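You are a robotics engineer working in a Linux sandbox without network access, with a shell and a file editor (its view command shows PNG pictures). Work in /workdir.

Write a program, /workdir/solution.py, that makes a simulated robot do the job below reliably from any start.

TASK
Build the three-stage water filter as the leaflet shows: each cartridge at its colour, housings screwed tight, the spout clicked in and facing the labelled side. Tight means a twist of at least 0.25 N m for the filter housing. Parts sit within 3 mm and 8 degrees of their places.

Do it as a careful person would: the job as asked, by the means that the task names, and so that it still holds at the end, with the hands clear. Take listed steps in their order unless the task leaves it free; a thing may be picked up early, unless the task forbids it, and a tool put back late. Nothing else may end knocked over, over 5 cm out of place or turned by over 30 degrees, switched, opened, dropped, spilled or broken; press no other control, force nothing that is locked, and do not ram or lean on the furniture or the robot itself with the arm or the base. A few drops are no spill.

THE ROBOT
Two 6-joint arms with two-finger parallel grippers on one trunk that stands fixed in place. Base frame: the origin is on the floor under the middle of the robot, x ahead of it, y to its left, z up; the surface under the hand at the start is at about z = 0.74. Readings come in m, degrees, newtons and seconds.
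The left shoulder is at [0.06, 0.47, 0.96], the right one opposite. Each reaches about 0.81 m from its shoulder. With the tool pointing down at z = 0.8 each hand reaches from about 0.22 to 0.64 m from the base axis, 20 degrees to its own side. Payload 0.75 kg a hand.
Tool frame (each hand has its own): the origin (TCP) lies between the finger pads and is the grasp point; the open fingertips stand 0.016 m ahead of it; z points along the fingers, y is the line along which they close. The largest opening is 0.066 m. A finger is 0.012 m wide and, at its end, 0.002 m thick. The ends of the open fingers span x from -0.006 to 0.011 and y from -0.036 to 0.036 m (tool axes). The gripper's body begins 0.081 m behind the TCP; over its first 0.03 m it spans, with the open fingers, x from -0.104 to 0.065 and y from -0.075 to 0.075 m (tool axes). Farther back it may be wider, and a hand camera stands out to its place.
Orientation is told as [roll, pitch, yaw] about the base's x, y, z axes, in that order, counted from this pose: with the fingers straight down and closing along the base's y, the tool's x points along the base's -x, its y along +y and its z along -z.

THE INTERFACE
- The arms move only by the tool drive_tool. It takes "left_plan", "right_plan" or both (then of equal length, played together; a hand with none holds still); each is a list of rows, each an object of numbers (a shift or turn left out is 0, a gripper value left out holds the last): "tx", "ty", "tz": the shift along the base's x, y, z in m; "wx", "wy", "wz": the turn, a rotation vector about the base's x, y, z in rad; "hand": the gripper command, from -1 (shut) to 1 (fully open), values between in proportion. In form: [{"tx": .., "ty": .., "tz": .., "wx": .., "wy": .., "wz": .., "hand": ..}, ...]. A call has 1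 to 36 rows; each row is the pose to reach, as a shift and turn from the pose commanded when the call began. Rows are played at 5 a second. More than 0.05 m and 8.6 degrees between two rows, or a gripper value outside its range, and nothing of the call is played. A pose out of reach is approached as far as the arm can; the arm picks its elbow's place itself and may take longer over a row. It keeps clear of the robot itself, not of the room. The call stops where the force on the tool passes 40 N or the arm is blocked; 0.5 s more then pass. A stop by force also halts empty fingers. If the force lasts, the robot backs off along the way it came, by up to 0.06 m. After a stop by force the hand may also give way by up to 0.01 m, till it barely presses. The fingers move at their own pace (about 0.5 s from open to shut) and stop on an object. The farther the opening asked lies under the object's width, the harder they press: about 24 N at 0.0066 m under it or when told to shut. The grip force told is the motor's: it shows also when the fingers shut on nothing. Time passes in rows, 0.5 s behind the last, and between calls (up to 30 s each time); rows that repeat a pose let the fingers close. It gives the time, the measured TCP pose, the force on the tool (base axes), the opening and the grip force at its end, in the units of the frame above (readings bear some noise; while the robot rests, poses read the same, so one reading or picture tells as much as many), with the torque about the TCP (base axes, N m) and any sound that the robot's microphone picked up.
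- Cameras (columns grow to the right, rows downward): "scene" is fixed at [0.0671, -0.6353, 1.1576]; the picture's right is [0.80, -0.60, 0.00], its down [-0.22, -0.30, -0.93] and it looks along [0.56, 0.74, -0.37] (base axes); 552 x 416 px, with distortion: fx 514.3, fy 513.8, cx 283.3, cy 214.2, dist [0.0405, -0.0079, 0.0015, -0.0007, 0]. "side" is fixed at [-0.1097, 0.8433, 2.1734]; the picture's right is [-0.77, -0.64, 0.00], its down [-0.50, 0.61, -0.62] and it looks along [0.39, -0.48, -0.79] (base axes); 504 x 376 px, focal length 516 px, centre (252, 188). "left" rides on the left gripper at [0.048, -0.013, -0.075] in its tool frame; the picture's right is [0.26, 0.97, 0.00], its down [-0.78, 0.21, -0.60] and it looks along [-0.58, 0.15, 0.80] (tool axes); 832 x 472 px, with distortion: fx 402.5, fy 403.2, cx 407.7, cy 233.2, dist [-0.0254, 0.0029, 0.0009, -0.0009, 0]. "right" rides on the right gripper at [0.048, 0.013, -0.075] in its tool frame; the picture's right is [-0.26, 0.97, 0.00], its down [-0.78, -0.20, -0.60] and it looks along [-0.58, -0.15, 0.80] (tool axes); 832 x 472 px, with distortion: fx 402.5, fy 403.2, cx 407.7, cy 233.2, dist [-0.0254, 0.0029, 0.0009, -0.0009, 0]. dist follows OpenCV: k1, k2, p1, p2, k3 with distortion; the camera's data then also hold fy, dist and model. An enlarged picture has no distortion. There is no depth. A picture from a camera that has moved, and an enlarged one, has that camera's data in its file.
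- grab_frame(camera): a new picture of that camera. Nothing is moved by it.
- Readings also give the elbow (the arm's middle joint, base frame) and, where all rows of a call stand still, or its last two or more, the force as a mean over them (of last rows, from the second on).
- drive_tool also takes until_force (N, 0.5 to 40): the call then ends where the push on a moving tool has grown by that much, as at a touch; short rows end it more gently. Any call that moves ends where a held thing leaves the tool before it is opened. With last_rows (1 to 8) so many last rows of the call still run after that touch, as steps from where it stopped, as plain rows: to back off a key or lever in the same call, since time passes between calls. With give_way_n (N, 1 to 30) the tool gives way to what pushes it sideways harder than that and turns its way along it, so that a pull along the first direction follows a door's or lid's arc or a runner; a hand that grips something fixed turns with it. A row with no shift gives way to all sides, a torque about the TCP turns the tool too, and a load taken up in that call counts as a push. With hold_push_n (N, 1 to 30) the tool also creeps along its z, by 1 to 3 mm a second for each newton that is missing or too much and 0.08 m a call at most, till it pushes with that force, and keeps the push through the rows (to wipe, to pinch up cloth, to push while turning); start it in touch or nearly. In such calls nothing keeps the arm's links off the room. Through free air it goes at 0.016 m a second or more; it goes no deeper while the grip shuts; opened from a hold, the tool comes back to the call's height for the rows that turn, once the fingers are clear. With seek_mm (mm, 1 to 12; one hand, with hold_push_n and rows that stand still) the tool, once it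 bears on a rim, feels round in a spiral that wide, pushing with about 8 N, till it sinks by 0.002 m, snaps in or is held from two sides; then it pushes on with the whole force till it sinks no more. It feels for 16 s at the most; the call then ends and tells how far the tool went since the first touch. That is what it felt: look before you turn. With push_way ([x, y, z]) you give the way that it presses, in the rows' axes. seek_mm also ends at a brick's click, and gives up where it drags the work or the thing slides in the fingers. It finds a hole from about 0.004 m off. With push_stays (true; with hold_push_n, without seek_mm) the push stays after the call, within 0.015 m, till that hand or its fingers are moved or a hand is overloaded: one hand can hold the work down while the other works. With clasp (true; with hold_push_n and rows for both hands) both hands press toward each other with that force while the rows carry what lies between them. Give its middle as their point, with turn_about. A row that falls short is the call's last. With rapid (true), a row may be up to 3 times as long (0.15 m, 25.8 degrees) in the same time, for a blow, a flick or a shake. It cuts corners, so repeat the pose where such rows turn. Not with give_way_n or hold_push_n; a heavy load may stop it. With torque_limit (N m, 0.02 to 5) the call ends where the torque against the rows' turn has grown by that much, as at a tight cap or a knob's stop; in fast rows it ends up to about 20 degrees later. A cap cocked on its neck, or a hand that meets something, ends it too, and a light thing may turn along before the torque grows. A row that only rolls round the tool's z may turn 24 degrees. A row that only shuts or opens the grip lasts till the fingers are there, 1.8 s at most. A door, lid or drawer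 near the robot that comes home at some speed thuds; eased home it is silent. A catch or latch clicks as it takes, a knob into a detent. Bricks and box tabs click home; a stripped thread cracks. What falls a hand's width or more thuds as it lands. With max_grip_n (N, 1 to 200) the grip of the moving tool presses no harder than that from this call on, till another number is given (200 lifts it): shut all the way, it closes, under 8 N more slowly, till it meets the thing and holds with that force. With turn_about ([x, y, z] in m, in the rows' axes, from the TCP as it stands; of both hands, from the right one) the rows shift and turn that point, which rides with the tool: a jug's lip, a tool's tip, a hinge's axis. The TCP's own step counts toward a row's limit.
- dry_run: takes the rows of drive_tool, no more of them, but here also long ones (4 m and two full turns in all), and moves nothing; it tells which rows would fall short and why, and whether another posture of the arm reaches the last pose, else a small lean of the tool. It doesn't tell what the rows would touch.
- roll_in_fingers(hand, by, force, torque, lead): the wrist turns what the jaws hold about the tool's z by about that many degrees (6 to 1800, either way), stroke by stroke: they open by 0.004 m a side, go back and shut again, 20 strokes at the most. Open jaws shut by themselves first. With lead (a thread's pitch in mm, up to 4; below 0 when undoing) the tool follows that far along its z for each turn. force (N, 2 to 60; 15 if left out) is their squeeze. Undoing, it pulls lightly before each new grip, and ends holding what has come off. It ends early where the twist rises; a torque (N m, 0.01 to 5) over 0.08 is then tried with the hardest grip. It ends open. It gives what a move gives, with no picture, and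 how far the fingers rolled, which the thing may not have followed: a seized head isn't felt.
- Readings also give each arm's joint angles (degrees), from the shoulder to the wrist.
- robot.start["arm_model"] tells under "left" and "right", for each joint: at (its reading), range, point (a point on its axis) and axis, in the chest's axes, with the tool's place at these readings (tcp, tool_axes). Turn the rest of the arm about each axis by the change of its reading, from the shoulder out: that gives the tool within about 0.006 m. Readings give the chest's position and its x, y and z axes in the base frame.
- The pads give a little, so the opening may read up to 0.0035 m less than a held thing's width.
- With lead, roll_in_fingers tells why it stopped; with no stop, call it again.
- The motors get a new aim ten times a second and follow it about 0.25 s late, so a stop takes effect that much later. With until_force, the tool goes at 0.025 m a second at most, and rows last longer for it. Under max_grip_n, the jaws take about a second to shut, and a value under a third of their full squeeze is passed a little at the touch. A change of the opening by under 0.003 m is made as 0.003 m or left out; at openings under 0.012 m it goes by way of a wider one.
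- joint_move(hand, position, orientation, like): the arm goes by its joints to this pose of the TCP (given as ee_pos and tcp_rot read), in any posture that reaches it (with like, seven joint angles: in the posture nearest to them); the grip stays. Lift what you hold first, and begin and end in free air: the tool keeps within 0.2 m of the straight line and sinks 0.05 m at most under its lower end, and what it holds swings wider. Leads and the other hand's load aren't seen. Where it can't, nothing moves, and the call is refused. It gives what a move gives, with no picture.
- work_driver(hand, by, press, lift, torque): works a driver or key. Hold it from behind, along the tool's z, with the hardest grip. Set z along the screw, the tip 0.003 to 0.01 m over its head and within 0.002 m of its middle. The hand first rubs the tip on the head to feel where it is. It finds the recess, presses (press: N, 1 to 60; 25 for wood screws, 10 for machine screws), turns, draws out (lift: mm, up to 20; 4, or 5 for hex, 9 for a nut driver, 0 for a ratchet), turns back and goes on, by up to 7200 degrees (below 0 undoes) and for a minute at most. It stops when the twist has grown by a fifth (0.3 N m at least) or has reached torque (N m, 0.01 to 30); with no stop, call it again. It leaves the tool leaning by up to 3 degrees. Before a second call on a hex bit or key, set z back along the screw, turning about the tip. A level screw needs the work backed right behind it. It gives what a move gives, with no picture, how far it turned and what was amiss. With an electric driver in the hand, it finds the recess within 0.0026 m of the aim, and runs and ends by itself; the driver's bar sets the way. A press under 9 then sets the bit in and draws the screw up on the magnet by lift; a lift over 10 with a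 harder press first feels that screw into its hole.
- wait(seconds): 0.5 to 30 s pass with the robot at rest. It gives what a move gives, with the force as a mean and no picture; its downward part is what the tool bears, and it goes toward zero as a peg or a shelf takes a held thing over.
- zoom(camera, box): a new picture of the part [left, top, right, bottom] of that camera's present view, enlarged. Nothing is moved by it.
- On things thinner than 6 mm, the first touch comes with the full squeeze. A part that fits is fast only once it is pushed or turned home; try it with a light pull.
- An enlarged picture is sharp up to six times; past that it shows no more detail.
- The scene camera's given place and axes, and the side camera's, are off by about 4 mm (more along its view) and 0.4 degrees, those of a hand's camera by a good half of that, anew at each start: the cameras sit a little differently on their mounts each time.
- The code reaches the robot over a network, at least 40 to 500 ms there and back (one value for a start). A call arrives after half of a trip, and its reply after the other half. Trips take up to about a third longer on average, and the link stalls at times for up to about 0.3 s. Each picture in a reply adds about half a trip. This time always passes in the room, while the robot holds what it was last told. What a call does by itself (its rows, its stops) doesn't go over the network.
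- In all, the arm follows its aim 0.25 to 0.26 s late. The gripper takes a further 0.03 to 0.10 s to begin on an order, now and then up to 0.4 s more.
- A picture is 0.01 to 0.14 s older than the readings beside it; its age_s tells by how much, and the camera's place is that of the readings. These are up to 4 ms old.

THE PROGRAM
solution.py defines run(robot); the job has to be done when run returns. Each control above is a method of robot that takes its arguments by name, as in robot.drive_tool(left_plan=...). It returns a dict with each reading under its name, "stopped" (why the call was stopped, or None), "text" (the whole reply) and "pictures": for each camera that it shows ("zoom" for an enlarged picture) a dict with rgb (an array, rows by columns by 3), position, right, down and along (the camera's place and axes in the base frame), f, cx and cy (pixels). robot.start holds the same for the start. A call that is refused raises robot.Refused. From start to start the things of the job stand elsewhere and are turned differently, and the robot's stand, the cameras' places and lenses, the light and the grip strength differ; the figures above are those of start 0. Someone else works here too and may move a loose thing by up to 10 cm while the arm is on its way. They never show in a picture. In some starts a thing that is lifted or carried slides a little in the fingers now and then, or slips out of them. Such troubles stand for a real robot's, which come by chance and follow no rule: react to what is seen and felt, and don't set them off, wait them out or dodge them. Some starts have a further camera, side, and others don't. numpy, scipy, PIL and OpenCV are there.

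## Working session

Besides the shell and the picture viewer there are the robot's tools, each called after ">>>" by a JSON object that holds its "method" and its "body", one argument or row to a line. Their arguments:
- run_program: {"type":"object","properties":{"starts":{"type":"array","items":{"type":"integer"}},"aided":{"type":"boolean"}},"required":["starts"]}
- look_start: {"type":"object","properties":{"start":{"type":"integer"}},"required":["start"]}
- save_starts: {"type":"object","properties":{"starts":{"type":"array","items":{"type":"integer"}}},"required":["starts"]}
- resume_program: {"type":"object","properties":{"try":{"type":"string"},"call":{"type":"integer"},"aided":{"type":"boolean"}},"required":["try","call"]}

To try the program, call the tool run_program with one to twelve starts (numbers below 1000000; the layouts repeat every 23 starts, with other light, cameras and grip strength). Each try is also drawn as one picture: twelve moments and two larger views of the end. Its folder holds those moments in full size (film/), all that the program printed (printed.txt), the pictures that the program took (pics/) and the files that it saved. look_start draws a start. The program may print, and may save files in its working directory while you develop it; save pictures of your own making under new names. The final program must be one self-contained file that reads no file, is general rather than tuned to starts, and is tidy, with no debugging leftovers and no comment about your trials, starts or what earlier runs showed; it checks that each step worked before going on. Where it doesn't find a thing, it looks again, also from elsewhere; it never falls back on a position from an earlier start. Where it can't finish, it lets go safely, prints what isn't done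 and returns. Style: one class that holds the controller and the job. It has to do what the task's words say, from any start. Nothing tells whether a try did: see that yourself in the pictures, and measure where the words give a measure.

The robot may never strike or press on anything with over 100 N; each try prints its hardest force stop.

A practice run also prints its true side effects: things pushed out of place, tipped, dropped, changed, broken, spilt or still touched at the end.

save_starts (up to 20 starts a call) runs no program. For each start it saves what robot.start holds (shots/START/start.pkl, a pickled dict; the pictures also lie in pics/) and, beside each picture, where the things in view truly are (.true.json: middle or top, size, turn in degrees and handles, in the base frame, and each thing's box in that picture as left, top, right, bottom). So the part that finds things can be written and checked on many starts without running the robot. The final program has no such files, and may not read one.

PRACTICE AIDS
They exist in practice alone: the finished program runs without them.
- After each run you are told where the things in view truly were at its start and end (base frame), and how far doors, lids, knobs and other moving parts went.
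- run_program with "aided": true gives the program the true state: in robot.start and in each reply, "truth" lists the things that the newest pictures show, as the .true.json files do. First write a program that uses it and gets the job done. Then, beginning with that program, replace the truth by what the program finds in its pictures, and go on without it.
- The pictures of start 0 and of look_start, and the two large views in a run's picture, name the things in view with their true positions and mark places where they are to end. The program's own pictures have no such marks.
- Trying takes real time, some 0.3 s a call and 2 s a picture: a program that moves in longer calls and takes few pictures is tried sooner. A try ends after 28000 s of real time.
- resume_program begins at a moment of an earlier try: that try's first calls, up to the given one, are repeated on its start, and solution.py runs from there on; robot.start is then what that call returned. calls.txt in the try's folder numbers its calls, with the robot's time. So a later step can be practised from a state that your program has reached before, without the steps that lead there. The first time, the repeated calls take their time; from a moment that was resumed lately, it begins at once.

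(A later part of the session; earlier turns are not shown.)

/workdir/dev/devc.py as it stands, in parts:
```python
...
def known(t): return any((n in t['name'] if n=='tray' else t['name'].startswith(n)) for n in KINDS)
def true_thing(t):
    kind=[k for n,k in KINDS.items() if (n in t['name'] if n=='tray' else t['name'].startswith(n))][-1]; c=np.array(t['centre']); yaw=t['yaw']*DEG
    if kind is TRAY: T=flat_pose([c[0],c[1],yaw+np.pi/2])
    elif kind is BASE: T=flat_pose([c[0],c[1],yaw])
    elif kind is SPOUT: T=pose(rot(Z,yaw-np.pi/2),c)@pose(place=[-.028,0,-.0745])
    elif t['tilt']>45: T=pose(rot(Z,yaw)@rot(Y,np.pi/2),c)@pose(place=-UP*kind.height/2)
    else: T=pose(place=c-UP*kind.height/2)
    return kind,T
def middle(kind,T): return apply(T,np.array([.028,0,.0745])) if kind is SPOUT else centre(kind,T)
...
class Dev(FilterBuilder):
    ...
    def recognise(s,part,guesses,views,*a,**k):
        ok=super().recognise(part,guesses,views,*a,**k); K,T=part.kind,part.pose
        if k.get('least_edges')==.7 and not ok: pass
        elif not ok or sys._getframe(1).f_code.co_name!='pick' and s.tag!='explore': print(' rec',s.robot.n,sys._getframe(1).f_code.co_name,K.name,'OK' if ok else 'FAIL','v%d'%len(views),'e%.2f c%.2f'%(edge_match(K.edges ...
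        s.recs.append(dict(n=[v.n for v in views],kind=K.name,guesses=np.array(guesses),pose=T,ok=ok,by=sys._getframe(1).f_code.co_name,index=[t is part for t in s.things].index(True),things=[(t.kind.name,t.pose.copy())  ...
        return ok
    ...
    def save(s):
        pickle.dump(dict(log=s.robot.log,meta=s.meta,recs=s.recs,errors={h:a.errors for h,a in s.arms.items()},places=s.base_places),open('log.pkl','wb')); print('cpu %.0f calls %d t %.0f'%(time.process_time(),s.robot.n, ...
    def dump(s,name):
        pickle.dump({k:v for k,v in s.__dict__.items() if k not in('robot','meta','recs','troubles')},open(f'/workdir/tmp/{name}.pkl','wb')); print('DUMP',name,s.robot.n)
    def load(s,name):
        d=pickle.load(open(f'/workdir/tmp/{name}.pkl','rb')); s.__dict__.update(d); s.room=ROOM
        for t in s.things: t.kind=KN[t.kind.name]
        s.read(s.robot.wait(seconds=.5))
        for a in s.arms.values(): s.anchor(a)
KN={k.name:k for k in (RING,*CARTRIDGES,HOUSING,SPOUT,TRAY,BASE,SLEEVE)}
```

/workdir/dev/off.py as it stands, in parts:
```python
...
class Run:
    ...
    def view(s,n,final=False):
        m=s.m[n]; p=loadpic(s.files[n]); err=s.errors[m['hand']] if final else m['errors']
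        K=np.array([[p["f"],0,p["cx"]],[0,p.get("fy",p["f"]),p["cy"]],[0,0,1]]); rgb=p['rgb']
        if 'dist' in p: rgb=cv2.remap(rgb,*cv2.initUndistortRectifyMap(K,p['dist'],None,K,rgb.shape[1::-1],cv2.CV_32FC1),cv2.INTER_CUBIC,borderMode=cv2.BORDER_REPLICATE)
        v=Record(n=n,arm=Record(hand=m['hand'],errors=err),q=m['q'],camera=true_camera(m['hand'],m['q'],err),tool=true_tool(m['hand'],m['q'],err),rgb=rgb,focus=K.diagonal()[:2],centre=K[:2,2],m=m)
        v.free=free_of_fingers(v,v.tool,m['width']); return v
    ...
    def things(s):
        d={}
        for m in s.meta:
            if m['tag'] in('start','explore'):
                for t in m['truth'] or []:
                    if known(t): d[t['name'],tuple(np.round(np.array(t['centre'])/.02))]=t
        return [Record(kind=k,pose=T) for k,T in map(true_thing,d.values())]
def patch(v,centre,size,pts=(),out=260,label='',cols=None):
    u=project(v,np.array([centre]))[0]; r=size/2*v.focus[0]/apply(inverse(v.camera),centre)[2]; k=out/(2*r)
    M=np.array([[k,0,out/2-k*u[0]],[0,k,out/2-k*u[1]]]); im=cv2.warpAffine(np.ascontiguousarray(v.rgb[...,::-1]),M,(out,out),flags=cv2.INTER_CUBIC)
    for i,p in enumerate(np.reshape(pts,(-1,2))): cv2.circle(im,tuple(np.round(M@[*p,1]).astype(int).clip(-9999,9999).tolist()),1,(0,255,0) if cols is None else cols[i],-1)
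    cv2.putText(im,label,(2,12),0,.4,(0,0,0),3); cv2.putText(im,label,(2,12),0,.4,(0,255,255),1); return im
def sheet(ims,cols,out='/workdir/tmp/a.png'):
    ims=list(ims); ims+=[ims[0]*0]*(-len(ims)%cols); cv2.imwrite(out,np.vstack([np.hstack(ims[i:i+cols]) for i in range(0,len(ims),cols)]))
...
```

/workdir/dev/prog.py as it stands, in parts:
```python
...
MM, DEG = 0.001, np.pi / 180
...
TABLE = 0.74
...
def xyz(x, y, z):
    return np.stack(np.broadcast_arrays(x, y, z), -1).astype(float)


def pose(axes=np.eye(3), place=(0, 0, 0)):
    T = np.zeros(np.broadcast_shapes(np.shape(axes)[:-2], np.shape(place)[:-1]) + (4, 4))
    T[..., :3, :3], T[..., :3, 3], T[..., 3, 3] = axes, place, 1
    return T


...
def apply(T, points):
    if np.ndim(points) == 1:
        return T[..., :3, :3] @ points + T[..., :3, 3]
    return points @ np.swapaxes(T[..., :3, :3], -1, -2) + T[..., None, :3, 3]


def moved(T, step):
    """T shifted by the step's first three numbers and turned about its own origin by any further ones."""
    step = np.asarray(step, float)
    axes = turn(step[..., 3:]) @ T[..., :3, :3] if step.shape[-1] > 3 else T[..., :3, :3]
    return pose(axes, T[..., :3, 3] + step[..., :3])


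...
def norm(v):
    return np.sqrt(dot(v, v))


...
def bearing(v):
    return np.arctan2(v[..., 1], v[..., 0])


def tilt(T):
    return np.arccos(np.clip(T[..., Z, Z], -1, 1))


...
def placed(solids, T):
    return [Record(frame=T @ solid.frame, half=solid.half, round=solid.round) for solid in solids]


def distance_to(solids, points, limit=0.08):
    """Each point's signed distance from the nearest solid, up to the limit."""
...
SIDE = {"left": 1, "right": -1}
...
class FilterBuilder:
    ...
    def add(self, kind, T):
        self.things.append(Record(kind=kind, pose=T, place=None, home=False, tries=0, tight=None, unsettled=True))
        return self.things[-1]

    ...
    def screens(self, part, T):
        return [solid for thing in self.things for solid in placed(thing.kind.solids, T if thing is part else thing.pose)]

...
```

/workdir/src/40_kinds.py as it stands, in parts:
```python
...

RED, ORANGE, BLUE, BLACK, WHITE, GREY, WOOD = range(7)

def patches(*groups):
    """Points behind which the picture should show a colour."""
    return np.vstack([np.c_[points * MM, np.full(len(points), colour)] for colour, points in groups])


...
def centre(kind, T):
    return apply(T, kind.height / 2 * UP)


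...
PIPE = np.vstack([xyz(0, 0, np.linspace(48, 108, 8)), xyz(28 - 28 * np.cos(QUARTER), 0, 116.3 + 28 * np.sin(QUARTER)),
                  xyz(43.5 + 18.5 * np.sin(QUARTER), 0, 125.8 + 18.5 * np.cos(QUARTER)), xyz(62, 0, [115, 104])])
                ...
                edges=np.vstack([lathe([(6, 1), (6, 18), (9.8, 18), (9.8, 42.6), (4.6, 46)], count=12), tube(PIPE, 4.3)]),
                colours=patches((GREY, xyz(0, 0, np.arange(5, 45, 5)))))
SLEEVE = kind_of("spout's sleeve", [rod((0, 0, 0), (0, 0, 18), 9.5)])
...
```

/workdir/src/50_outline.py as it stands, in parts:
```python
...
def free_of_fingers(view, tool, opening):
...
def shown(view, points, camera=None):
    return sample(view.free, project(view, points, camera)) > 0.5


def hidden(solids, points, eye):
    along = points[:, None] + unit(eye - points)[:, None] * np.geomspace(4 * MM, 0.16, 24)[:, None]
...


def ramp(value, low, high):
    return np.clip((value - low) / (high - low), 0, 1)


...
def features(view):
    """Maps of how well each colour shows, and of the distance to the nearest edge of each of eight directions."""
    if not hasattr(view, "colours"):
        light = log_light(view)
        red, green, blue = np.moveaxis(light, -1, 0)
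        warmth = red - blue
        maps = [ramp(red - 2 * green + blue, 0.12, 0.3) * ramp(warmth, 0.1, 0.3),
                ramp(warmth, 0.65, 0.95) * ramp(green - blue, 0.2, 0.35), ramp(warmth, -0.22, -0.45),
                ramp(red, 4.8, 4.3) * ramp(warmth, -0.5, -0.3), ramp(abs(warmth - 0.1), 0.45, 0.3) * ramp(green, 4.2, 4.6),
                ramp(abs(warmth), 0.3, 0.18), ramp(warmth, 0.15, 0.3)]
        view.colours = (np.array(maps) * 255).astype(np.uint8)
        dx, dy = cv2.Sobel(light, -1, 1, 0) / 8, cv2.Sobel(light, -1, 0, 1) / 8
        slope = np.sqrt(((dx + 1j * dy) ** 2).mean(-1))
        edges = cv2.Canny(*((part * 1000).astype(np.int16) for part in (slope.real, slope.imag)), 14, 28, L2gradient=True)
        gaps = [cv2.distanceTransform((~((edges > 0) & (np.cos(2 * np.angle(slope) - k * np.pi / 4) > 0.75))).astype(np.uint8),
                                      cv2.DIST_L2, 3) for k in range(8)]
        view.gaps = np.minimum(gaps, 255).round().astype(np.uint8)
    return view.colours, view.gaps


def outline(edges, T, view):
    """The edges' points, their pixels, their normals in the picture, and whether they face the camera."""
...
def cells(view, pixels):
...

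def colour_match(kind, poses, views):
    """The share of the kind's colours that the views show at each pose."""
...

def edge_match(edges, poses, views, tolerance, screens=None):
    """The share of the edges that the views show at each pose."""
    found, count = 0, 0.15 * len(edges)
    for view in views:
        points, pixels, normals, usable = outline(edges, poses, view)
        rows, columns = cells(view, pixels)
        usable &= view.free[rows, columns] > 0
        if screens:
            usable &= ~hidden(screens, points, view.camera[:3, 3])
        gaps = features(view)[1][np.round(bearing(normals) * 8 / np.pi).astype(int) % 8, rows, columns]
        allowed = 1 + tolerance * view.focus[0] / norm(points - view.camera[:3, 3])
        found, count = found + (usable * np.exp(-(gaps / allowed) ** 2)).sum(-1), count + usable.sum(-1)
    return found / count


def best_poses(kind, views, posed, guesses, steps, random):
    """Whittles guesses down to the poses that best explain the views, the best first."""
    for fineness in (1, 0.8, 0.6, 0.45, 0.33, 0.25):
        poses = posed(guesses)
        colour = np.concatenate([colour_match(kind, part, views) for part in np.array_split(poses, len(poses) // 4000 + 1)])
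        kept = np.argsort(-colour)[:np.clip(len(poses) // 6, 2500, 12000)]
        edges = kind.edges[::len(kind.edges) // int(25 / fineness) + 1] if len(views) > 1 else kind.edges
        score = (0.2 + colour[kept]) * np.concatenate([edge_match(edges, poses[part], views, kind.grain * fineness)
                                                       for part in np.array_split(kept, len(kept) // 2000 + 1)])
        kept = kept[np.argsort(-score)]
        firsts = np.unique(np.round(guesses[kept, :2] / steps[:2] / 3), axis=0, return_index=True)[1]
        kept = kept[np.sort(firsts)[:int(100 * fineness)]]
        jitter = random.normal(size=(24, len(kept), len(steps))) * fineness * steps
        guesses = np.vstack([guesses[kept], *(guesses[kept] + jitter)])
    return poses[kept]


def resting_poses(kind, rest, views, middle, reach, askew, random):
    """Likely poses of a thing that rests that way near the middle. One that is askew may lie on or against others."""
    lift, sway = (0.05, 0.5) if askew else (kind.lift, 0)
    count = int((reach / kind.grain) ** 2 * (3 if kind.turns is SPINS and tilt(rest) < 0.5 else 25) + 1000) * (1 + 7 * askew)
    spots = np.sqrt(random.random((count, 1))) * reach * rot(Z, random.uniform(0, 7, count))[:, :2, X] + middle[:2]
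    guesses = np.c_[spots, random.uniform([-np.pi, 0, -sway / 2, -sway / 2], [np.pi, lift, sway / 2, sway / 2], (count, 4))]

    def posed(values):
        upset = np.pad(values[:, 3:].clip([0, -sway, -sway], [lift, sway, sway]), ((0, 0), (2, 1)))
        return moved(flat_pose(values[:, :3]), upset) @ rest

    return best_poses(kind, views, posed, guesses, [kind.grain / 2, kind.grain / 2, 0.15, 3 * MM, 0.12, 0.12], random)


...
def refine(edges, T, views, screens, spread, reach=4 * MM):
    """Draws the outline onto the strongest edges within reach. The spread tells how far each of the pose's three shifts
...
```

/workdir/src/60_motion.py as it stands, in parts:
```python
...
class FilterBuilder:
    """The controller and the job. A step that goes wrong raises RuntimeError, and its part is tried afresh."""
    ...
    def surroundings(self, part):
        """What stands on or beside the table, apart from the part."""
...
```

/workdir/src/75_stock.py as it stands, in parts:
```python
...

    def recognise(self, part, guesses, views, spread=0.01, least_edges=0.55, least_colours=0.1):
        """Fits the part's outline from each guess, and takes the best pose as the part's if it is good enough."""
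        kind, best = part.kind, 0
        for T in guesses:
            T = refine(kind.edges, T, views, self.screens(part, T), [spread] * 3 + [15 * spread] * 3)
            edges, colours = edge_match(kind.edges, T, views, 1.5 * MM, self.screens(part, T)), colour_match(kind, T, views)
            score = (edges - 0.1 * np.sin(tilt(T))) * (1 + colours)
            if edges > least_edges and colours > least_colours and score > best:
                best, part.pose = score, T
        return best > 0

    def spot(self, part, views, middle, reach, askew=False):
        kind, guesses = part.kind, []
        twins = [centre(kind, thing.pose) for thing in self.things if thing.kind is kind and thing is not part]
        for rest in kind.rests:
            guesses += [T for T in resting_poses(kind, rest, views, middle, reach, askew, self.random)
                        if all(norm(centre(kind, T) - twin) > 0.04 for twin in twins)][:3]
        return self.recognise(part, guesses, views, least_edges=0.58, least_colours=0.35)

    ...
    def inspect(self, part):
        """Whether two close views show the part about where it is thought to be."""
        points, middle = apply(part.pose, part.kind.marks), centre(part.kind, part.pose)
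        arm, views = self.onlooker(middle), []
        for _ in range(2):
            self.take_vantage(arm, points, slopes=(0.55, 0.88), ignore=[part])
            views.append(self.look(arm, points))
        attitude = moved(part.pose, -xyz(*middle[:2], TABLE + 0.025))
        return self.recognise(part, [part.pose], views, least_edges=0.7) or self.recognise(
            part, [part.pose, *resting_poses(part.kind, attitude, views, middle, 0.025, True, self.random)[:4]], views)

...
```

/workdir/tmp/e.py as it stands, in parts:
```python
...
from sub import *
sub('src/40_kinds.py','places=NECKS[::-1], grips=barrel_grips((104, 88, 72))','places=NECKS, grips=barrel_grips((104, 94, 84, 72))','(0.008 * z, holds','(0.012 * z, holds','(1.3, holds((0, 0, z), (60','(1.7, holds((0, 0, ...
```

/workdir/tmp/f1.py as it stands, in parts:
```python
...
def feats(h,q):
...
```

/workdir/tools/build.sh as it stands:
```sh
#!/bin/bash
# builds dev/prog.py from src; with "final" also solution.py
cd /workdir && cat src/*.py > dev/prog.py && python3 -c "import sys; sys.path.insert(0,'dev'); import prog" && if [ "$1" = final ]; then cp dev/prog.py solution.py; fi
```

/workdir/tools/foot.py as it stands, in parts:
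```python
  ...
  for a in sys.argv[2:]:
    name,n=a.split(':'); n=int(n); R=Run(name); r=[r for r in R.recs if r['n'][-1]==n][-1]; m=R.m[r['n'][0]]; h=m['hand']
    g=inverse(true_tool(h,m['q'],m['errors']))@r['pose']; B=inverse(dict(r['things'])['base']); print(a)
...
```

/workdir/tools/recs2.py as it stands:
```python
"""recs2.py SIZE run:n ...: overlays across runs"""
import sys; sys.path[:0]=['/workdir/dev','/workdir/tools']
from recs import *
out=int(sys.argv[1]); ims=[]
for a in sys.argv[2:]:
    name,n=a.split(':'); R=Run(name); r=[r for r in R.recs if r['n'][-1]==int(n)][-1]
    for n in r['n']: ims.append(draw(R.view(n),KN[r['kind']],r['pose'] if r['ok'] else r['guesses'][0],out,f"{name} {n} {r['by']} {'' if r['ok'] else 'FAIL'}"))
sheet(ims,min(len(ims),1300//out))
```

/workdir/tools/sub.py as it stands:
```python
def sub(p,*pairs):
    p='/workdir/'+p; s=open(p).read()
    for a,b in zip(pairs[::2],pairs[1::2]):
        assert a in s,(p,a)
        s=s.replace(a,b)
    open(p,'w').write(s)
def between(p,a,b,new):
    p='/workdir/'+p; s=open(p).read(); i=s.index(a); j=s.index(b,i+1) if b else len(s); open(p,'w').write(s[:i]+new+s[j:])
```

View /workdir/tmp/a.png

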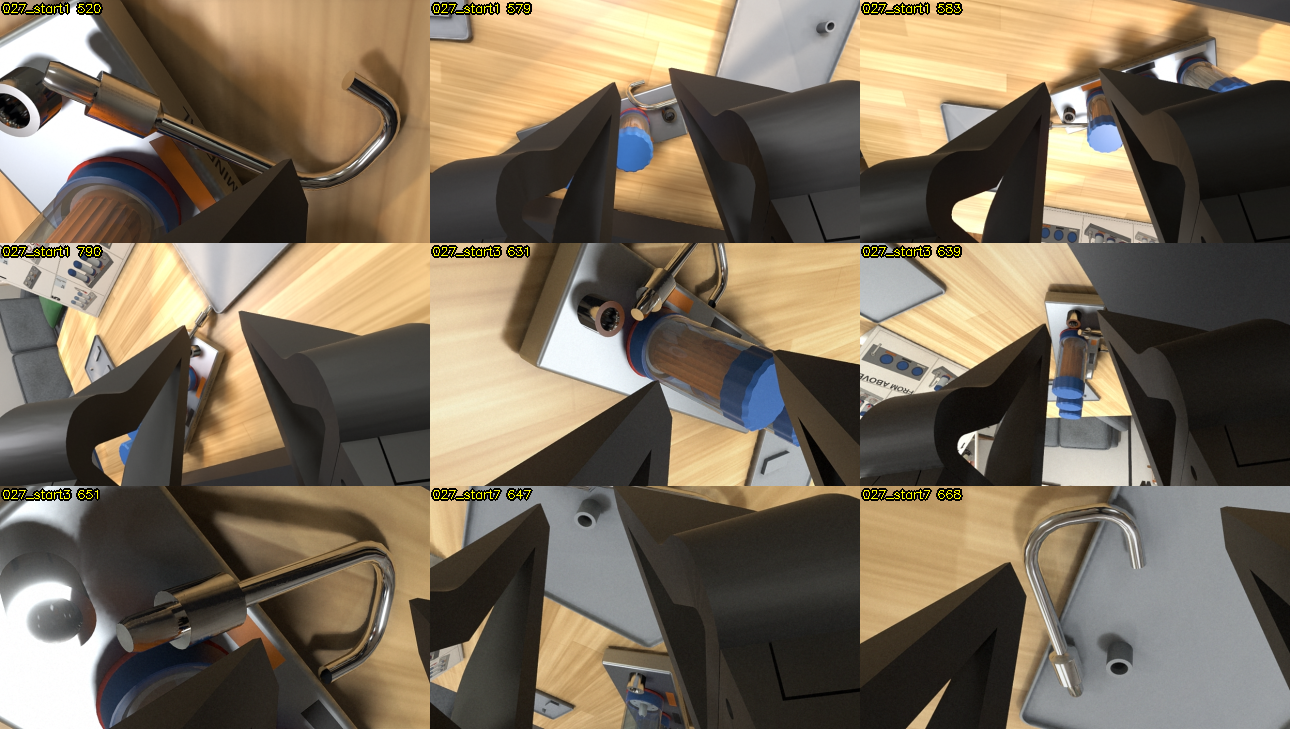

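```bash
cd /workdir && sed -i "s/r\['n'\]\[-1\]==n\]/r['n'][-1]<=n]/" tools/foot.py && sed -i "s/r\['n'\]\[-1\]==int(n)/r['n'][-1]<=int(n)/" tools/recs2.py && rm tmp/a.png; python3 tools/foot.py 6 028_start7:690 027_start5:524 028_start5:451; python3 tools/recs2.py 380 028_start5:620 028_start5:637
```

```text
028_start7:690
690 drive [62.5  4.  54.4] [-0.6 -0.5] w53 [ 0. -2.  1.]
691 drive [62.2  2.2 53. ] [ 0.1 -0.1] w53 [-0.  0.  3.]
692 drive [59.1 -0.7 52.3] [ 0.2 -0.1] w53 [0. 2. 4.]
693 drive [55.3  0.6 44.4] [ 0.6 -1.4] w53 [ 2. -6. 11.]
694 drive [57.1 -0.8 36.5] [-0.1 -0.4] w66 [ 1. -0.  3.]
695 drive [57.3 -3.1 98.4] [-0.3  0.4] w66 [-1.  5. -6.]
696 drive [147.5 107.9 315. ] [-20.6 -53.2] w66 [-1.  7.  4.]
 then [697, 699] [57.5 -3.2 43.6] [-2.2 -2.3]
027_start5:524
525 drive [ 59.5  -0.4 141.2] [-0.2  0.4] w54 [-1.  1.  2.]
526 drive [ 59.3   0.1 127.4] [-0.1  0.4] w54 [-1.  1.  3.]
527 drive [58.9 -0.  51. ] [0.1 0.1] w54 [-1. -0.  3.]
528 drive [56.3  0.5 43.9] [0.9 0.1] w54 [ 1. -3. 11.]
529 drive [56.4  0.2 44. ] [0.9 0.2] w66 [-0. -0.  0.]
530 drive [ 59.2  -1.  100.5] [-0.  -0.2] w66 [-0.  0. -5.]
 then [532, 534] [56.1  1.3 44.3] [-1.8  0.8]
028_start5:451
451 drive [-24.9  -6.1  50.6] [0.4 0.8] w54 [ 2. -3.  0.]
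452 drive [-23.3  -2.6  52.3] [-0.1  0.2] w54 [  5. -12.   0.]
453 drive [-24.8   1.2  53.2] [ 0.3 -0.5] w54 [ 3. -8.  2.]
454 drive [-23.7   0.2  41.3] [ 0.4 -0.4] w54 [ 5. -9.  6.]
455 drive [-22.5  -1.5  34.7] [0.1 0.2] w66 [ 1. -3.  3.]
456 drive [-21.3   1.7 101.2] [-0.3 -0.3] w66 [ 0.  1. -4.]
457 drive [ -17.6 -121.6   70.9] [-0.3  6.7] w66 [-0.  1.  3.]
 then [458, 460] [-23.5   0.3  41.2] [0.1 0.3]
```

View /workdir/tmp/a.png

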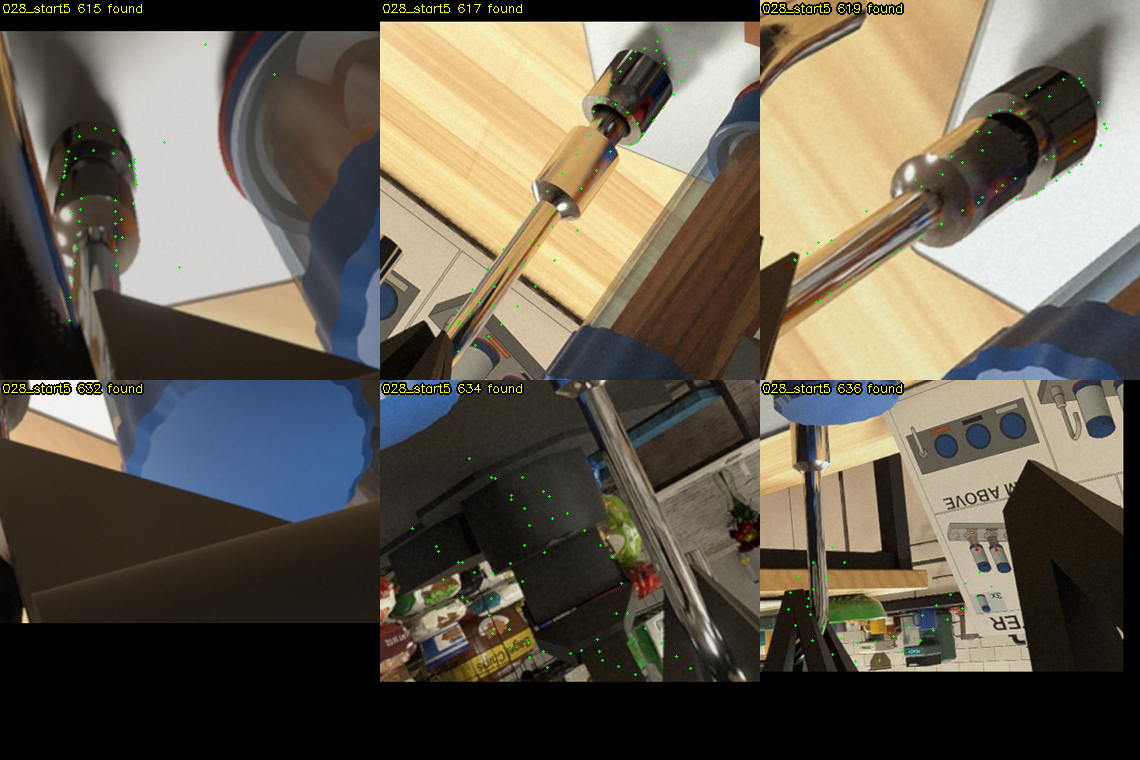

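```bash
cd /workdir && nproc && cat > tools/cands.py <<'EOF'
"""cands.py RUN...: true and false candidate fits for recorded recognitions"""
import sys; sys.path.insert(0,'/workdir/dev')
from off import *
def setup(R,r):
    K=KN[r['kind']]; V=[R.view(n) for n in r['n']]
    c=FilterBuilder.__new__(FilterBuilder); c.things=[Record(kind=KN[k],pose=T) for k,T in r['things']]; c.random=np.random.default_rng(0)
    if r['by']=='found':
        for v in V[1:]: v.free&=free_of_fingers(v,V[0].tool,V[0].m['width'])
    return K,V,c,c.things[r['index']]
def truths(R,r):
    ns=[n for n in R.m if r['n'][0]<=n<=r['n'][-1]]
    return [t for n in ns for t in R.m[n]['truth'] or [] if known(t) and true_thing(t)[0].name==r['kind']]
def error(K,T,tr):
    return min([max(norm(t['centre']-middle(K,T))*1000,min(abs(t['tilt']-tilt(T)/DEG),99 if K in(SPOUT,HOUSING) else abs(180-t['tilt']-tilt(T)/DEG))*.6) for t in tr]+[99])
if __name__=='__main__':
  for name in sys.argv[1:]:
    R=Run(name); out=[]; cnt={}; seen=set()
    for i,r in enumerate(R.recs):
        if r['kind'] in('base','tray') or R.m[r['n'][-1]]['tag']!='job' or r['by']=='measure_held' or tuple(r['n']) in seen: continue
        key=(r['kind'],r['by']); cnt[key]=cnt.get(key,0)+1; seen.add(tuple(r['n']))
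        if cnt[key]>(8 if r['kind']=='spout' else 4 if r['by']=='spot' or r['kind']=='housing' else 2) or r['by']=='pick' and cnt[key]>2: continue
        K,V,c,p=setup(R,r); g=list(r['guesses']); tr=truths(R,r)
        if r['by']=='inspect':
            mid=centre(K,g[0]); att=moved(g[0],-xyz(*mid[:2],TABLE+.025))
            g+=[T for T in resting_poses(K,att,V,mid,.04,True,c.random) if error(K,T,tr)>14][:3]
        for T in g+[r['pose']]:
            T=refine(K.edges,T,V,c.screens(p,T),[.005]*3+[.08]*3); out.append((i,T,error(K,T,tr)))
    pickle.dump(out,open(f'/workdir/tmp/cand_{name}.pkl','wb'))
EOF
export OMP_NUM_THREADS=1; time (python3 tools/cands.py 027_start1 027_start3 028_start7 028_start1 026_start2 026_start7 & python3 tools/cands.py 027_start5 027_start7 028_start5 027_start2 027_start6; wait)
```

```text
2
real	1m12.538s
user	2m2.942s
sys	0m2.871s
```

```bash
cd /workdir && cat > tools/feats.py <<'EOF'
import sys; sys.path.insert(0,'/workdir/tools')
from cands import *
def em(edges,T,views,tol,screens,ctrl):
    f=c=0; n=.15*len(edges); per=[]
    for v in views:
        P,px,nr,ok=outline(edges,T,v); r,cc=cells(v,px); ok&=v.free[r,cc]>0; ok&=~hidden(screens,P,v.camera[:3,3])
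        sc=v.focus[0]/norm(P-v.camera[:3,3]); k=np.round(bearing(nr)*8/np.pi).astype(int)%8
        r,cc=cells(v,px+np.array([0]+ctrl)[:,None,None]*MM*sc[:,None]*nr)
        m=np.exp(-(features(v)[1][k,r,cc]/(1+tol*sc))**2)*ok
        f+=m[0].sum(); c+=m[1:].mean(0).sum(); n+=ok.sum()
    return f/n,(f-c)/(n-c)
rows=[]
for f in sorted(glob.glob('/workdir/tmp/cand_*.pkl')):
    R=Run(f.split('cand_')[1][:-4]); last=None
    for i,T,e in pickle.load(open(f,'rb')):
        r=R.recs[i]
        if i!=last: K,V,c,p=setup(R,r); last=i
        s=c.screens(p,T); others=[x for t in c.things if t is not p and t.kind is not SLEEVE and not(K is HOUSING and t.kind in CARTRIDGES) for x in placed(t.kind.solids,t.pose)] if 0 else ROOM+[x for t in c.things if t is not p for x in placed(t.kind.solids,t.pose)]
        rows.append(dict(run=R.name,n=r['n'][-1],kind=K.name.split()[-1],by=r['by']+str(min(len(V),3)),err=e,col=colour_match(K,T,V),pen=distance_to(others,apply(T,K.marks)).min()*1000,
            f=[*em(K.edges,T,V,1.5*MM,s,[-11,-8,-5,5,8,11]),*em(K.edges,T,V,.8*MM,s,[-11,-8,-5,5,8,11]),*em(K.edges,T,V,.4*MM,s,[-11,-8,-5,5,8,11])]))
pickle.dump(rows,open('/workdir/tmp/feats.pkl','wb'))
EOF
cat > tools/feats2.py <<'EOF'
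import pickle,numpy as np
np.set_printoptions(precision=2,suppress=True,linewidth=200)
rows=pickle.load(open('/workdir/tmp/feats.pkl','rb'))
for key in sorted({(r['kind'],r['by']) for r in rows}):
    S=[r for r in rows if (r['kind'],r['by'])==key]; G={}
    for r in S:
        if r['err']<6 and r['f'][0]>G.get((r['run'],r['n']),dict(f=[0]))['f'][0]: G[r['run'],r['n']]=r
    F=[r for r in S if r['err']>12]; I=lambda a:' '.join('%2d'%round(x*100) for x in a)
    t=np.sort([r['f']+[r['col']] for r in G.values()]+[[1]*7]*2,0); f=np.sort([r['f']+[r['col']] for r in F]+[[0]*7]*2,0)
    print('%-9s %-8s'%key,'T%3d'%len(G),I(t[0]),'|',I(t[1]),'|',I(np.median(t,0)),' F%3d'%len(F),I(f[-1]),'|',I(f[-2]),'pen %.0f'%min([r['pen'] for r in G.values()]+[0]))
EOF
time python3 tools/feats.py; python3 tools/feats2.py
```

```text
cartridge found1   T 17 72 41 69 48 64 51 53 | 73 46 71 51 66 53 58 | 75 58 74 63 70 62 77  F 22 72 42 64 38 57 35 77 | 70 35 63 36 52 34 77 pen 0
cartridge found3   T  1 83 71 74 63 62 52 87 | 100 100 100 100 100 100 100 | 100 100 100 100 100 100 100  F  1 44 16 38 17 31 17 82 |  0  0  0  0  0  0  0 pen 0
cartridge inspect2 T 48 73 66 71 65 66 62 40 | 83 74 77 71 68 62 51 | 89 82 86 80 81 75 83  F190 75 62 65 54 54 45 87 | 72 56 60 46 49 38 87 pen 0
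cartridge pick1    T 18 78 68 75 69 71 66 30 | 79 68 77 70 72 67 34 | 80 73 79 73 74 71 76  F  2 42  0 31  0 20  0 31 | 42  0 31  0 20  0 31 pen 0
cartridge spot3    T  0 100 100 100 100 100 100 100 | 100 100 100 100 100 100 100 | 100 100 100 100 100 100 100  F 28 47 33 44 34 42 34 51 | 47 28 37 28 34 27 40 pen 0
housing   found3   T 12 75 63 65 52 53 43 41 | 76 63 66 56 54 45 48 | 77 68 70 62 60 53 56  F  3 57 29 47 27 38 23 37 | 48 29 41 27 33 23 10 pen 0
housing   inspect2 T 36 75 63 66 56 53 47 36 | 78 74 69 63 56 48 37 | 84 79 77 73 67 63 62  F121 75 69 66 61 55 50 75 | 68 55 54 43 41 33 73 pen -2
housing   pick1    T 18 62 52 56 45 43 34 16 | 65 56 60 56 51 48 32 | 73 67 70 66 65 63 54  F  0  0  0  0  0  0  0  0 |  0  0  0  0  0  0  0 pen -2
housing   spot3    T  7 63 52 56 45 49 39 33 | 65 55 56 50 51 46 45 | 71 64 62 56 55 51 54  F 58 48 42 46 42 44 41 48 | 45 39 39 35 35 31 45 pen -2
ring      found1   T  5 76 62 75 67 70 66 65 | 76 65 75 68 71 66 65 | 77 68 76 70 72 68 65  F 11 75 66 70 63 62 55 70 | 72 61 66 56 59 51 68 pen 0
ring      found3   T  1 91 85 86 81 76 70 88 | 100 100 100 100 100 100 100 | 100 100 100 100 100 100 100  F  0  0  0  0  0  0  0  0 |  0  0  0  0  0  0  0 pen 0
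ring      inspect2 T 15 79 67 78 68 70 62 43 | 81 71 78 69 73 65 50 | 91 86 88 84 82 77 87  F 57 83 74 77 69 66 58 58 | 80 71 73 64 65 58 57 pen -4
ring      pick1    T 12 80 70 79 72 75 69 68 | 80 71 79 73 75 70 68 | 82 76 81 76 78 72 71  F  0  0  0  0  0  0  0  0 |  0  0  0  0  0  0  0 pen 0
ring      spot3    T  0 100 100 100 100 100 100 100 | 100 100 100 100 100 100 100 | 100 100 100 100 100 100 100  F  4 40  7 31  5 25  4 39 |  0  0  0  0  0  0 39 pen 0
spout     found3   T  5 82 69 74 62 63 53 18 | 82 71 75 64 64 53 19 | 85 74 79 69 71 61 39  F 21 70 49 60 42 49 34 79 | 70 49 59 40 47 31 78 pen -7
spout     inspect2 T 23 67 47 58 43 48 36 16 | 75 60 70 58 64 54 27 | 85 78 80 74 73 68 73  F116 76 65 71 63 64 58 87 | 76 65 71 63 64 57 87 pen -3
spout     pick1    T  8 61 42 53 38 45 32  0 | 62 44 53 38 46 33  0 | 66 50 62 50 55 45 71  F  4 75 64 68 60 59 53 77 | 74 63 67 59 58 51 77 pen -4
spout     spot3    T  1 70 50 63 45 56 41 82 | 100 100 100 100 100 100 100 | 100 100 100 100 100 100 100  F136 60 35 51 34 45 32 93 | 59 33 51 30 45 28 93 pen -2
real	1m26.857s
user	1m25.624s
sys	0m2.209s
```

```bash
cd /workdir && python3 - <<'EOF'
import pickle,numpy as np
rows=pickle.load(open('/workdir/tmp/feats.pkl','rb')); seen=set()
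for r in sorted(rows,key=lambda r:-r['f'][3]):
    k=(r['run'],r['n'])
    if r['err']>12 and r['f'][3]>.41 and k not in seen:
        seen.add(k); best=max([x['f'][3] for x in rows if (x['run'],x['n'])==k and x['err']<6]+[0])
        print(r['run'][1:],r['n'],r['kind'],r['by'],'err %.0f f %.2f c %.2f pen %.0f true %.2f'%(r['err'],r['f'][3],r['col'],r['pen'],best))
EOF
```

```text
28_start5 174 ring inspect2 err 12 f 0.69 c 0.52 pen -13 true 0.80
27_start3 146 ring inspect2 err 16 f 0.64 c 0.45 pen -13 true 0.79
28_start7 240 ring inspect2 err 14 f 0.64 c 0.49 pen -14 true 0.77
28_start5 156 ring found1 err 15 f 0.63 c 0.65 pen 22 true 0.70
27_start3 475 spout inspect2 err 49 f 0.63 c 0.81 pen -0 true 0.79
27_start6 296 housing inspect2 err 12 f 0.61 c 0.66 pen 1 true 0.00
27_start6 165 ring inspect2 err 15 f 0.60 c 0.44 pen -13 true 0.00
27_start6 517 spout pick1 err 12 f 0.60 c 0.76 pen -2 true 0.00
26_start2 252 ring inspect2 err 17 f 0.59 c 0.58 pen -13 true 0.75
26_start7 213 ring inspect2 err 17 f 0.59 c 0.44 pen -14 true 0.77
28_start5 165 ring found1 err 30 f 0.56 c 0.41 pen -7 true 0.70
27_start6 515 spout inspect2 err 34 f 0.56 c 0.86 pen -0 true 0.00
27_start3 549 spout inspect2 err 27 f 0.56 c 0.79 pen -0 true 0.72
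27_start6 243 cartridge inspect2 err 13 f 0.54 c 0.84 pen 0 true 0.00
28_start7 220 ring found1 err 22 f 0.54 c 0.68 pen 11 true 0.70
27_start1 133 ring inspect2 err 13 f 0.54 c 0.57 pen 2 true 0.00
28_start1 169 ring inspect2 err 16 f 0.52 c 0.38 pen -14 true 0.00
27_start1 154 ring inspect2 err 20 f 0.52 c 0.44 pen -14 true 0.78
28_start7 212 ring inspect2 err 12 f 0.51 c 0.54 pen 0 true 0.86
27_start3 537 spout inspect2 err 16 f 0.51 c 0.76 pen -3 true 0.77
27_start3 128 ring inspect2 err 20 f 0.51 c 0.44 pen 2 true 0.86
27_start7 197 ring inspect2 err 16 f 0.50 c 0.37 pen -5 true 0.69
28_start1 149 ring found1 err 23 f 0.49 c 0.68 pen 13 true 0.68
27_start3 512 spout inspect2 err 49 f 0.49 c 0.87 pen -13 true 0.79
28_start1 153 ring found1 err 22 f 0.48 c 0.68 pen 0 true 0.67
27_start5 838 spout inspect2 err 53 f 0.47 c 0.63 pen -2 true 0.76
27_start1 520 spout inspect2 err 14 f 0.47 c 0.75 pen -11 true 0.70
27_start2 359 cartridge inspect2 err 13 f 0.46 c 0.85 pen -2 true 0.77
27_start3 500 spout inspect2 err 21 f 0.45 c 0.87 pen -11 true 0.77
27_start6 316 housing inspect2 err 14 f 0.43 c 0.49 pen -5 true 0.00
26_start2 229 ring inspect2 err 13 f 0.43 c 0.54 pen 6 true 0.00
27_start1 477 spout inspect2 err 20 f 0.43 c 0.87 pen -16 true 0.71
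28_start5 260 cartridge inspect2 err 16 f 0.43 c 0.87 pen -6 true 0.80
27_start2 605 spout inspect2 err 65 f 0.43 c 0.87 pen -21 true 0.72
27_start7 614 spout inspect2 err 14 f 0.42 c 0.85 pen -9 true 0.72
28_start5 619 spout found3 err 39 f 0.42 c 0.52 pen -6 true 0.64
27_start7 524 housing spot3 err 99 f 0.42 c 0.00 pen 4 true 0.00
26_start7 353 cartridge inspect2 err 14 f 0.42 c 0.84 pen -2 true 0.76
27_start6 355 housing inspect2 err 16 f 0.42 c 0.52 pen -4 true 0.00
27_start7 255 cartridge inspect2 err 16 f 0.41 c 0.70 pen -12 true 0.65
27_start3 525 spout inspect2 err 15 f 0.41 c 0.86 pen -8 true 0.76
```

```bash
cd /workdir && python3 - <<'EOF'
import sys; sys.path.insert(0,'tools')
from sub import *
between('src/50_outline.py','def edge_match','def best_poses','''def edge_match(edges, poses, views, tolerance, screens=None):
    """The share of the edges that the views show at each pose, beyond what they show by chance a little to the side."""
    found, count = 0, 0.15 * len(edges)
    sidesteps = np.array([0, -1, 1, -2, 2]) * (4 * MM + 2 * tolerance)
    for view in views:
        points, pixels, normals, usable = outline(edges, poses, view)
        usable &= view.free[cells(view, pixels)] > 0
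        if screens:
            usable &= ~hidden(screens, points, view.camera[:3, 3])
        scale = view.focus[0] / norm(points - view.camera[:3, 3])
        rows, columns = cells(view, pixels + np.multiply.outer(sidesteps, normals * scale[..., None]))
        gaps = features(view)[1][np.round(bearing(normals) * 8 / np.pi).astype(int) % 8, rows, columns]
        found, count = found + (usable * np.exp(-(gaps / (1 + tolerance * scale)) ** 2)).sum(-1), count + usable.sum(-1)
    chance = found[1:].mean(0)
    return (found[0] - chance) / (count - chance)


''')
sub('src/50_outline.py','(0.05, 0.5) if askew','(0.05, 0.9) if askew','''    guesses = np.c_[spots, random.uniform([-np.pi, 0, -sway / 2, -sway / 2], [np.pi, lift, sway / 2, sway / 2], (count, 4))]
''','''    guesses = np.c_[spots, random.uniform([-np.pi, 0], [np.pi, lift], (count, 2)), random.normal(0, sway / 3, (count, 2))]
''')
sub('src/75_stock.py','least_edges=0.55, least_colours=0.1','least_edges=0.42, least_colours=0.1','views, 1.5 * MM, self.screens','views, 0.8 * MM, self.screens',
'(edges - 0.1 * np.sin(tilt(T))) * (1 + colours)','edges - 0.1 * np.sin(tilt(T)) + 0.3 * colours','least_edges=0.58, least_colours=0.35','least_edges=0.4, least_colours=0.3','least_edges=0.7)','least_edges=0.62)')
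sub('dev/devc.py','views,1.5*MM','views,.8*MM',"==.7 and","==.62 and")
EOF
tools/build.sh; cat > tools/stock.py <<'EOF'
"""stock.py RUN...: redoes the initial finding and the base checks"""
import sys; sys.path.insert(0,'/workdir/tools')
from cands import *
for name in sys.argv[1:]:
    R=Run(name); out=[]; cache={}; nb=0
    for r in R.recs:
        if r['by']=='spot' and R.m[r['n'][-1]]['tag']=='explore':
            K,V,c,p=setup(R,dict(r,n=[])); V=cache.setdefault(tuple(r['n']),None) or [R.view(n,True) for n in r['n']]; cache[tuple(r['n'])]=V
            p.pose=pose(place=[.5,0,.74]); ok=c.spot(p,V,xyz(.5,.3*SIDE[V[0].arm.hand],TABLE),.27)
            e=min([norm(middle(K,p.pose)-middle(K,t.pose))*1000 for t in R.things() if t.kind is K]+[999])
            out.append('%s%s %.0f/%.0f%s'%(K.name.split()[-1][0],'' if ok else ' FAIL',100*edge_match(K.edges,p.pose,V,.8*MM,c.screens(p,p.pose)),100*colour_match(K,p.pose,V),' ERR%.0f'%e if e>18 else ''))
        elif r['kind']=='base' and len(r['guesses'])==1 and r['by']=='inspect' and nb<8:
            K,V,c,p=setup(R,r); nb+=1; ok=c.recognise(p,r['guesses'],V,least_edges=0); out.append('B%.0f'%(100*edge_match(K.edges,p.pose,V,.8*MM,c.screens(p,p.pose))))
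    print(name,*out,'cpu %.0f'%time.process_time(),flush=True)
EOF
export OMP_NUM_THREADS=1; python3 tools/stock.py 027_start1 027_start2 027_start3 028_start5 & python3 tools/stock.py 027_start5 027_start6 027_start7 028_start7; wait
```

```text
027_start1 t 70/86 c 56/58 c 71/87 c 73/85 r 78/93 r 79/93 r 76/93 t 62/76 h 68/65 h 64/56 h 64/56 s 54/90 B46 B57 B61 B56 B56 B62 B50 B56 cpu 35
027_start5 t 66/82 c 54/77 c 72/81 c 67/78 r 71/89 r 71/82 r 69/78 t 68/80 h 67/47 h 59/50 h 59/67 s 56/73 B62 B50 B61 B61 B54 B42 B57 B61 cpu 38
027_start6 t 69/84 c 56/83 c 67/88 c 65/86 r 81/90 r 82/90 r 82/90 t 59/83 h 61/60 h 57/73 h 48/49 s 50/91 cpu 68
027_start2 t 71/86 c 52/79 c 67/80 c 65/74 r 81/93 r 79/93 r 74/92 t 41/77 t 42/73 h 65/68 h 62/69 h 56/73 s 55/89 cpu 70
027_start7 t 70/87 c 58/77 c 75/83 c 74/71 r 83/93 r 82/93 r 78/93 t 52/80 h 59/54 h 61/54 h 59/63 s 43/86 ERR54 B66 B63 B61 B61 B48 B59 B61 B65 cpu 104
027_start3 t 70/87 c 58/79 c 75/82 c 73/79 r 73/87 r 73/80 r 73/80 t 60/73 h 69/67 h 62/59 h 61/69 s 59/79 B54 B45 B49 B56 B53 B57 B46 B44 cpu 104
028_start7 t 62/84 c 60/78 c 70/89 c 69/82 r 79/89 r 79/81 r 79/81 t 54/82 h 63/64 h 69/65 h 58/77 s 59/89 B57 B61 B59 B58 B56 B55 B58 B60 cpu 140
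028_start5 t 62/83 c 52/64 c 69/82 c 67/82 r 76/75 r 76/75 r 72/67 t 61/80 h 66/61 h 63/58 h 54/59 s 51/71 B53 B57 B59 B58 B61 B60 B57 B63 cpu 140
```

```bash
cd /workdir && cat > tools/spots.py <<'EOF'
"""spots.py KIND MAX RUN...: redoes the searches of the job"""
import sys; sys.path.insert(0,'/workdir/tools')
from cands import *
for name in sys.argv[3:]:
    R=Run(name); out=[]; seen=set()
    for r in R.recs:
        if r['by']=='spot' and R.m[r['n'][-1]]['tag']=='job' and sys.argv[1] in r['kind'] and r['n'][0] not in seen and len(out)<int(sys.argv[2]):
            seen.add(r['n'][0]); K,V,c,p=setup(R,r); tw=[middle(K,t.pose) for t in c.things if t.kind is K and t is not p]
            tr=[t for t in truths(R,r) if all(norm(t['centre']-x)>.03 for x in tw)]
            if not tr or sum(shown(v,np.array([tr[-1]['centre']]))[0] for v in V)<2: continue
            mid=np.array(tr[-1]['centre'])+[.04,-.05,0]; res=[]
            for askew in (0,1):
                g=[T for rest in K.rests for T in resting_poses(K,rest,V,mid,.14,askew,c.random)[:3] if all(norm(middle(K,T)-x)>.04 for x in tw)]
                c.recognise(p,g,V,least_edges=0,least_colours=.3)
                res.append('%.0f/%.0f%s'%(100*edge_match(K.edges,p.pose,V,.8*MM,c.screens(p,p.pose)),100*colour_match(K,p.pose,V),'+' if error(K,p.pose,tr)<9 else '(%.0f)'%error(K,p.pose,tr)))
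            out.append('%d:%s,%s'%(r['n'][-1],*res))
    print(name,*out,'cpu %.0f'%time.process_time(),flush=True)
EOF
export OMP_NUM_THREADS=1; t() { python3 tools/spots.py spout 7 027_start1 & python3 tools/spots.py spout 6 027_start3 027_start7; wait; }; t
python3 - <<'EOF'
import sys; sys.path.insert(0,'tools')
from sub import *
sub('src/40_kinds.py','GREY, WOOD = range(7)','GREY, WOOD, CHROME = range(8)','patches((GREY, xyz(0, 0, np.arange(5, 45, 5))))','patches((CHROME, xyz(0, 0, np.arange(5, 45, 9))), (CHROME, PIPE[1::2]))')
sub('src/50_outline.py','''ramp(warmth, 0.15, 0.3)]''','''ramp(warmth, 0.15, 0.3), ramp(glitter, 0.08, 0.25) * ramp(warmth, -0.3, -0.1)]''',
'''        warmth = red - blue
''','''        warmth = red - blue
        glitter = cv2.GaussianBlur(abs(red - cv2.GaussianBlur(red, (0, 0), view.focus[0] / 60)), (0, 0), view.focus[0] / 250)
''')
EOF
tools/build.sh; t
```

```text
027_start3 639:28/60(82),24/75(35) 647:21/70(82),20/83(99) 691:23/89(59),26/90(99) 700:15/87(99),30/67(69) cpu 35
027_start7 654:46/82+,29/88(99) cpu 42
027_start1 579:37/62(55),27/88(57) 587:20/78(89),39/67(15) 596:13/88(80),25/83(99) 615:23/65(84),12/87(99) 632:30/84(78),25/83(88) 640:19/82(99),22/45(99) 649:22/60(91),21/77(83) cpu 65
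027_start3 639:22/58(98),30/69(49) 647:30/46(25),28/55+ 691:24/45(83),40/67+ 700:22/57(86),34/46(25) cpu 35
027_start7 654:47/31+,20/66(99) cpu 44
027_start1 579:13/42(92),20/43(99) 587:19/54(92),32/64(95) 596:15/51(99),33/37(70) 615:47/36(84),32/49(37) 632:36/47(90),46/64(99) 640:20/44(99),40/33(45) 649:18/41(82),20/57(97) cpu 68
```

```bash
cd /workdir && cat > tmp/dg.py <<'EOF'
import sys; sys.path.insert(0,'/workdir/tools')
from cands import *
def true_spout(t,V,c,p):
    a,b=(x.ravel()*DEG for x in np.mgrid[0:360:3,0:360:5])
    T=pose(rot(Z,a)@rot(Y,t['tilt']*DEG)@rot(Z,b),t['centre'])@pose(place=[-.028,0,-.0745])
    T=T[apply(T,SPOUT.marks)[...,2].min(1)>TABLE-.003]
    s=edge_match(SPOUT.edges[::3],T,V,3*MM); c.recognise(p,T[np.argsort(-s)[:4]],V,least_edges=-1,least_colours=-1); return p.pose
if __name__=='__main__':
  ims=[]
  for a in sys.argv[1:]:
    name,n=a.split(':'); R=Run(name); r=[r for r in R.recs if r['n'][-1]<=int(n)][-1]; K,V,c,p=setup(R,r); t=truths(R,r)[-1]
    T=true_spout(t,V,c,p); f=lambda T:'%.2f/%.2f pen %.0f'%(edge_match(K.edges,T,V,.8*MM,c.screens(p,T)),colour_match(K,T,V),1000*distance_to(ROOM[:1]+c.surroundings(p),apply(T,K.marks)).min())
    g=[x for rest in K.rests for x in resting_poses(K,rest,V,np.array(t['centre'])+[.04,-.05,0],.14,1,c.random)[:3]]; c.recognise(p,g,V,least_edges=0,least_colours=.3)
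    print(a,'true',f(T),'found',f(p.pose))
    for v in V[:4]:
        pts=[outline(K.edges,x,v)[1] for x in (T,p.pose)]
        ims.append(patch(v,np.array(t['centre']),.3,np.vstack(pts),300,f'{v.n}',[(0,255,0)]*len(pts[0])+[(0,0,255)]*len(pts[1])))
    ims+=[ims[0]*0]*(-len(ims)%4)
  sheet(ims,4)
EOF
rm tmp/a.png; python3 tmp/dg.py 027_start1:587 027_start1:615 027_start1:632
```

```text
027_start1:587 true 0.50/0.26 pen -2 found 0.26/0.58 pen -1
027_start1:615 true 0.41/0.49 pen -2 found 0.41/0.52 pen -18
027_start1:632 true 0.42/0.35 pen -2 found 0.35/0.69 pen -38
```

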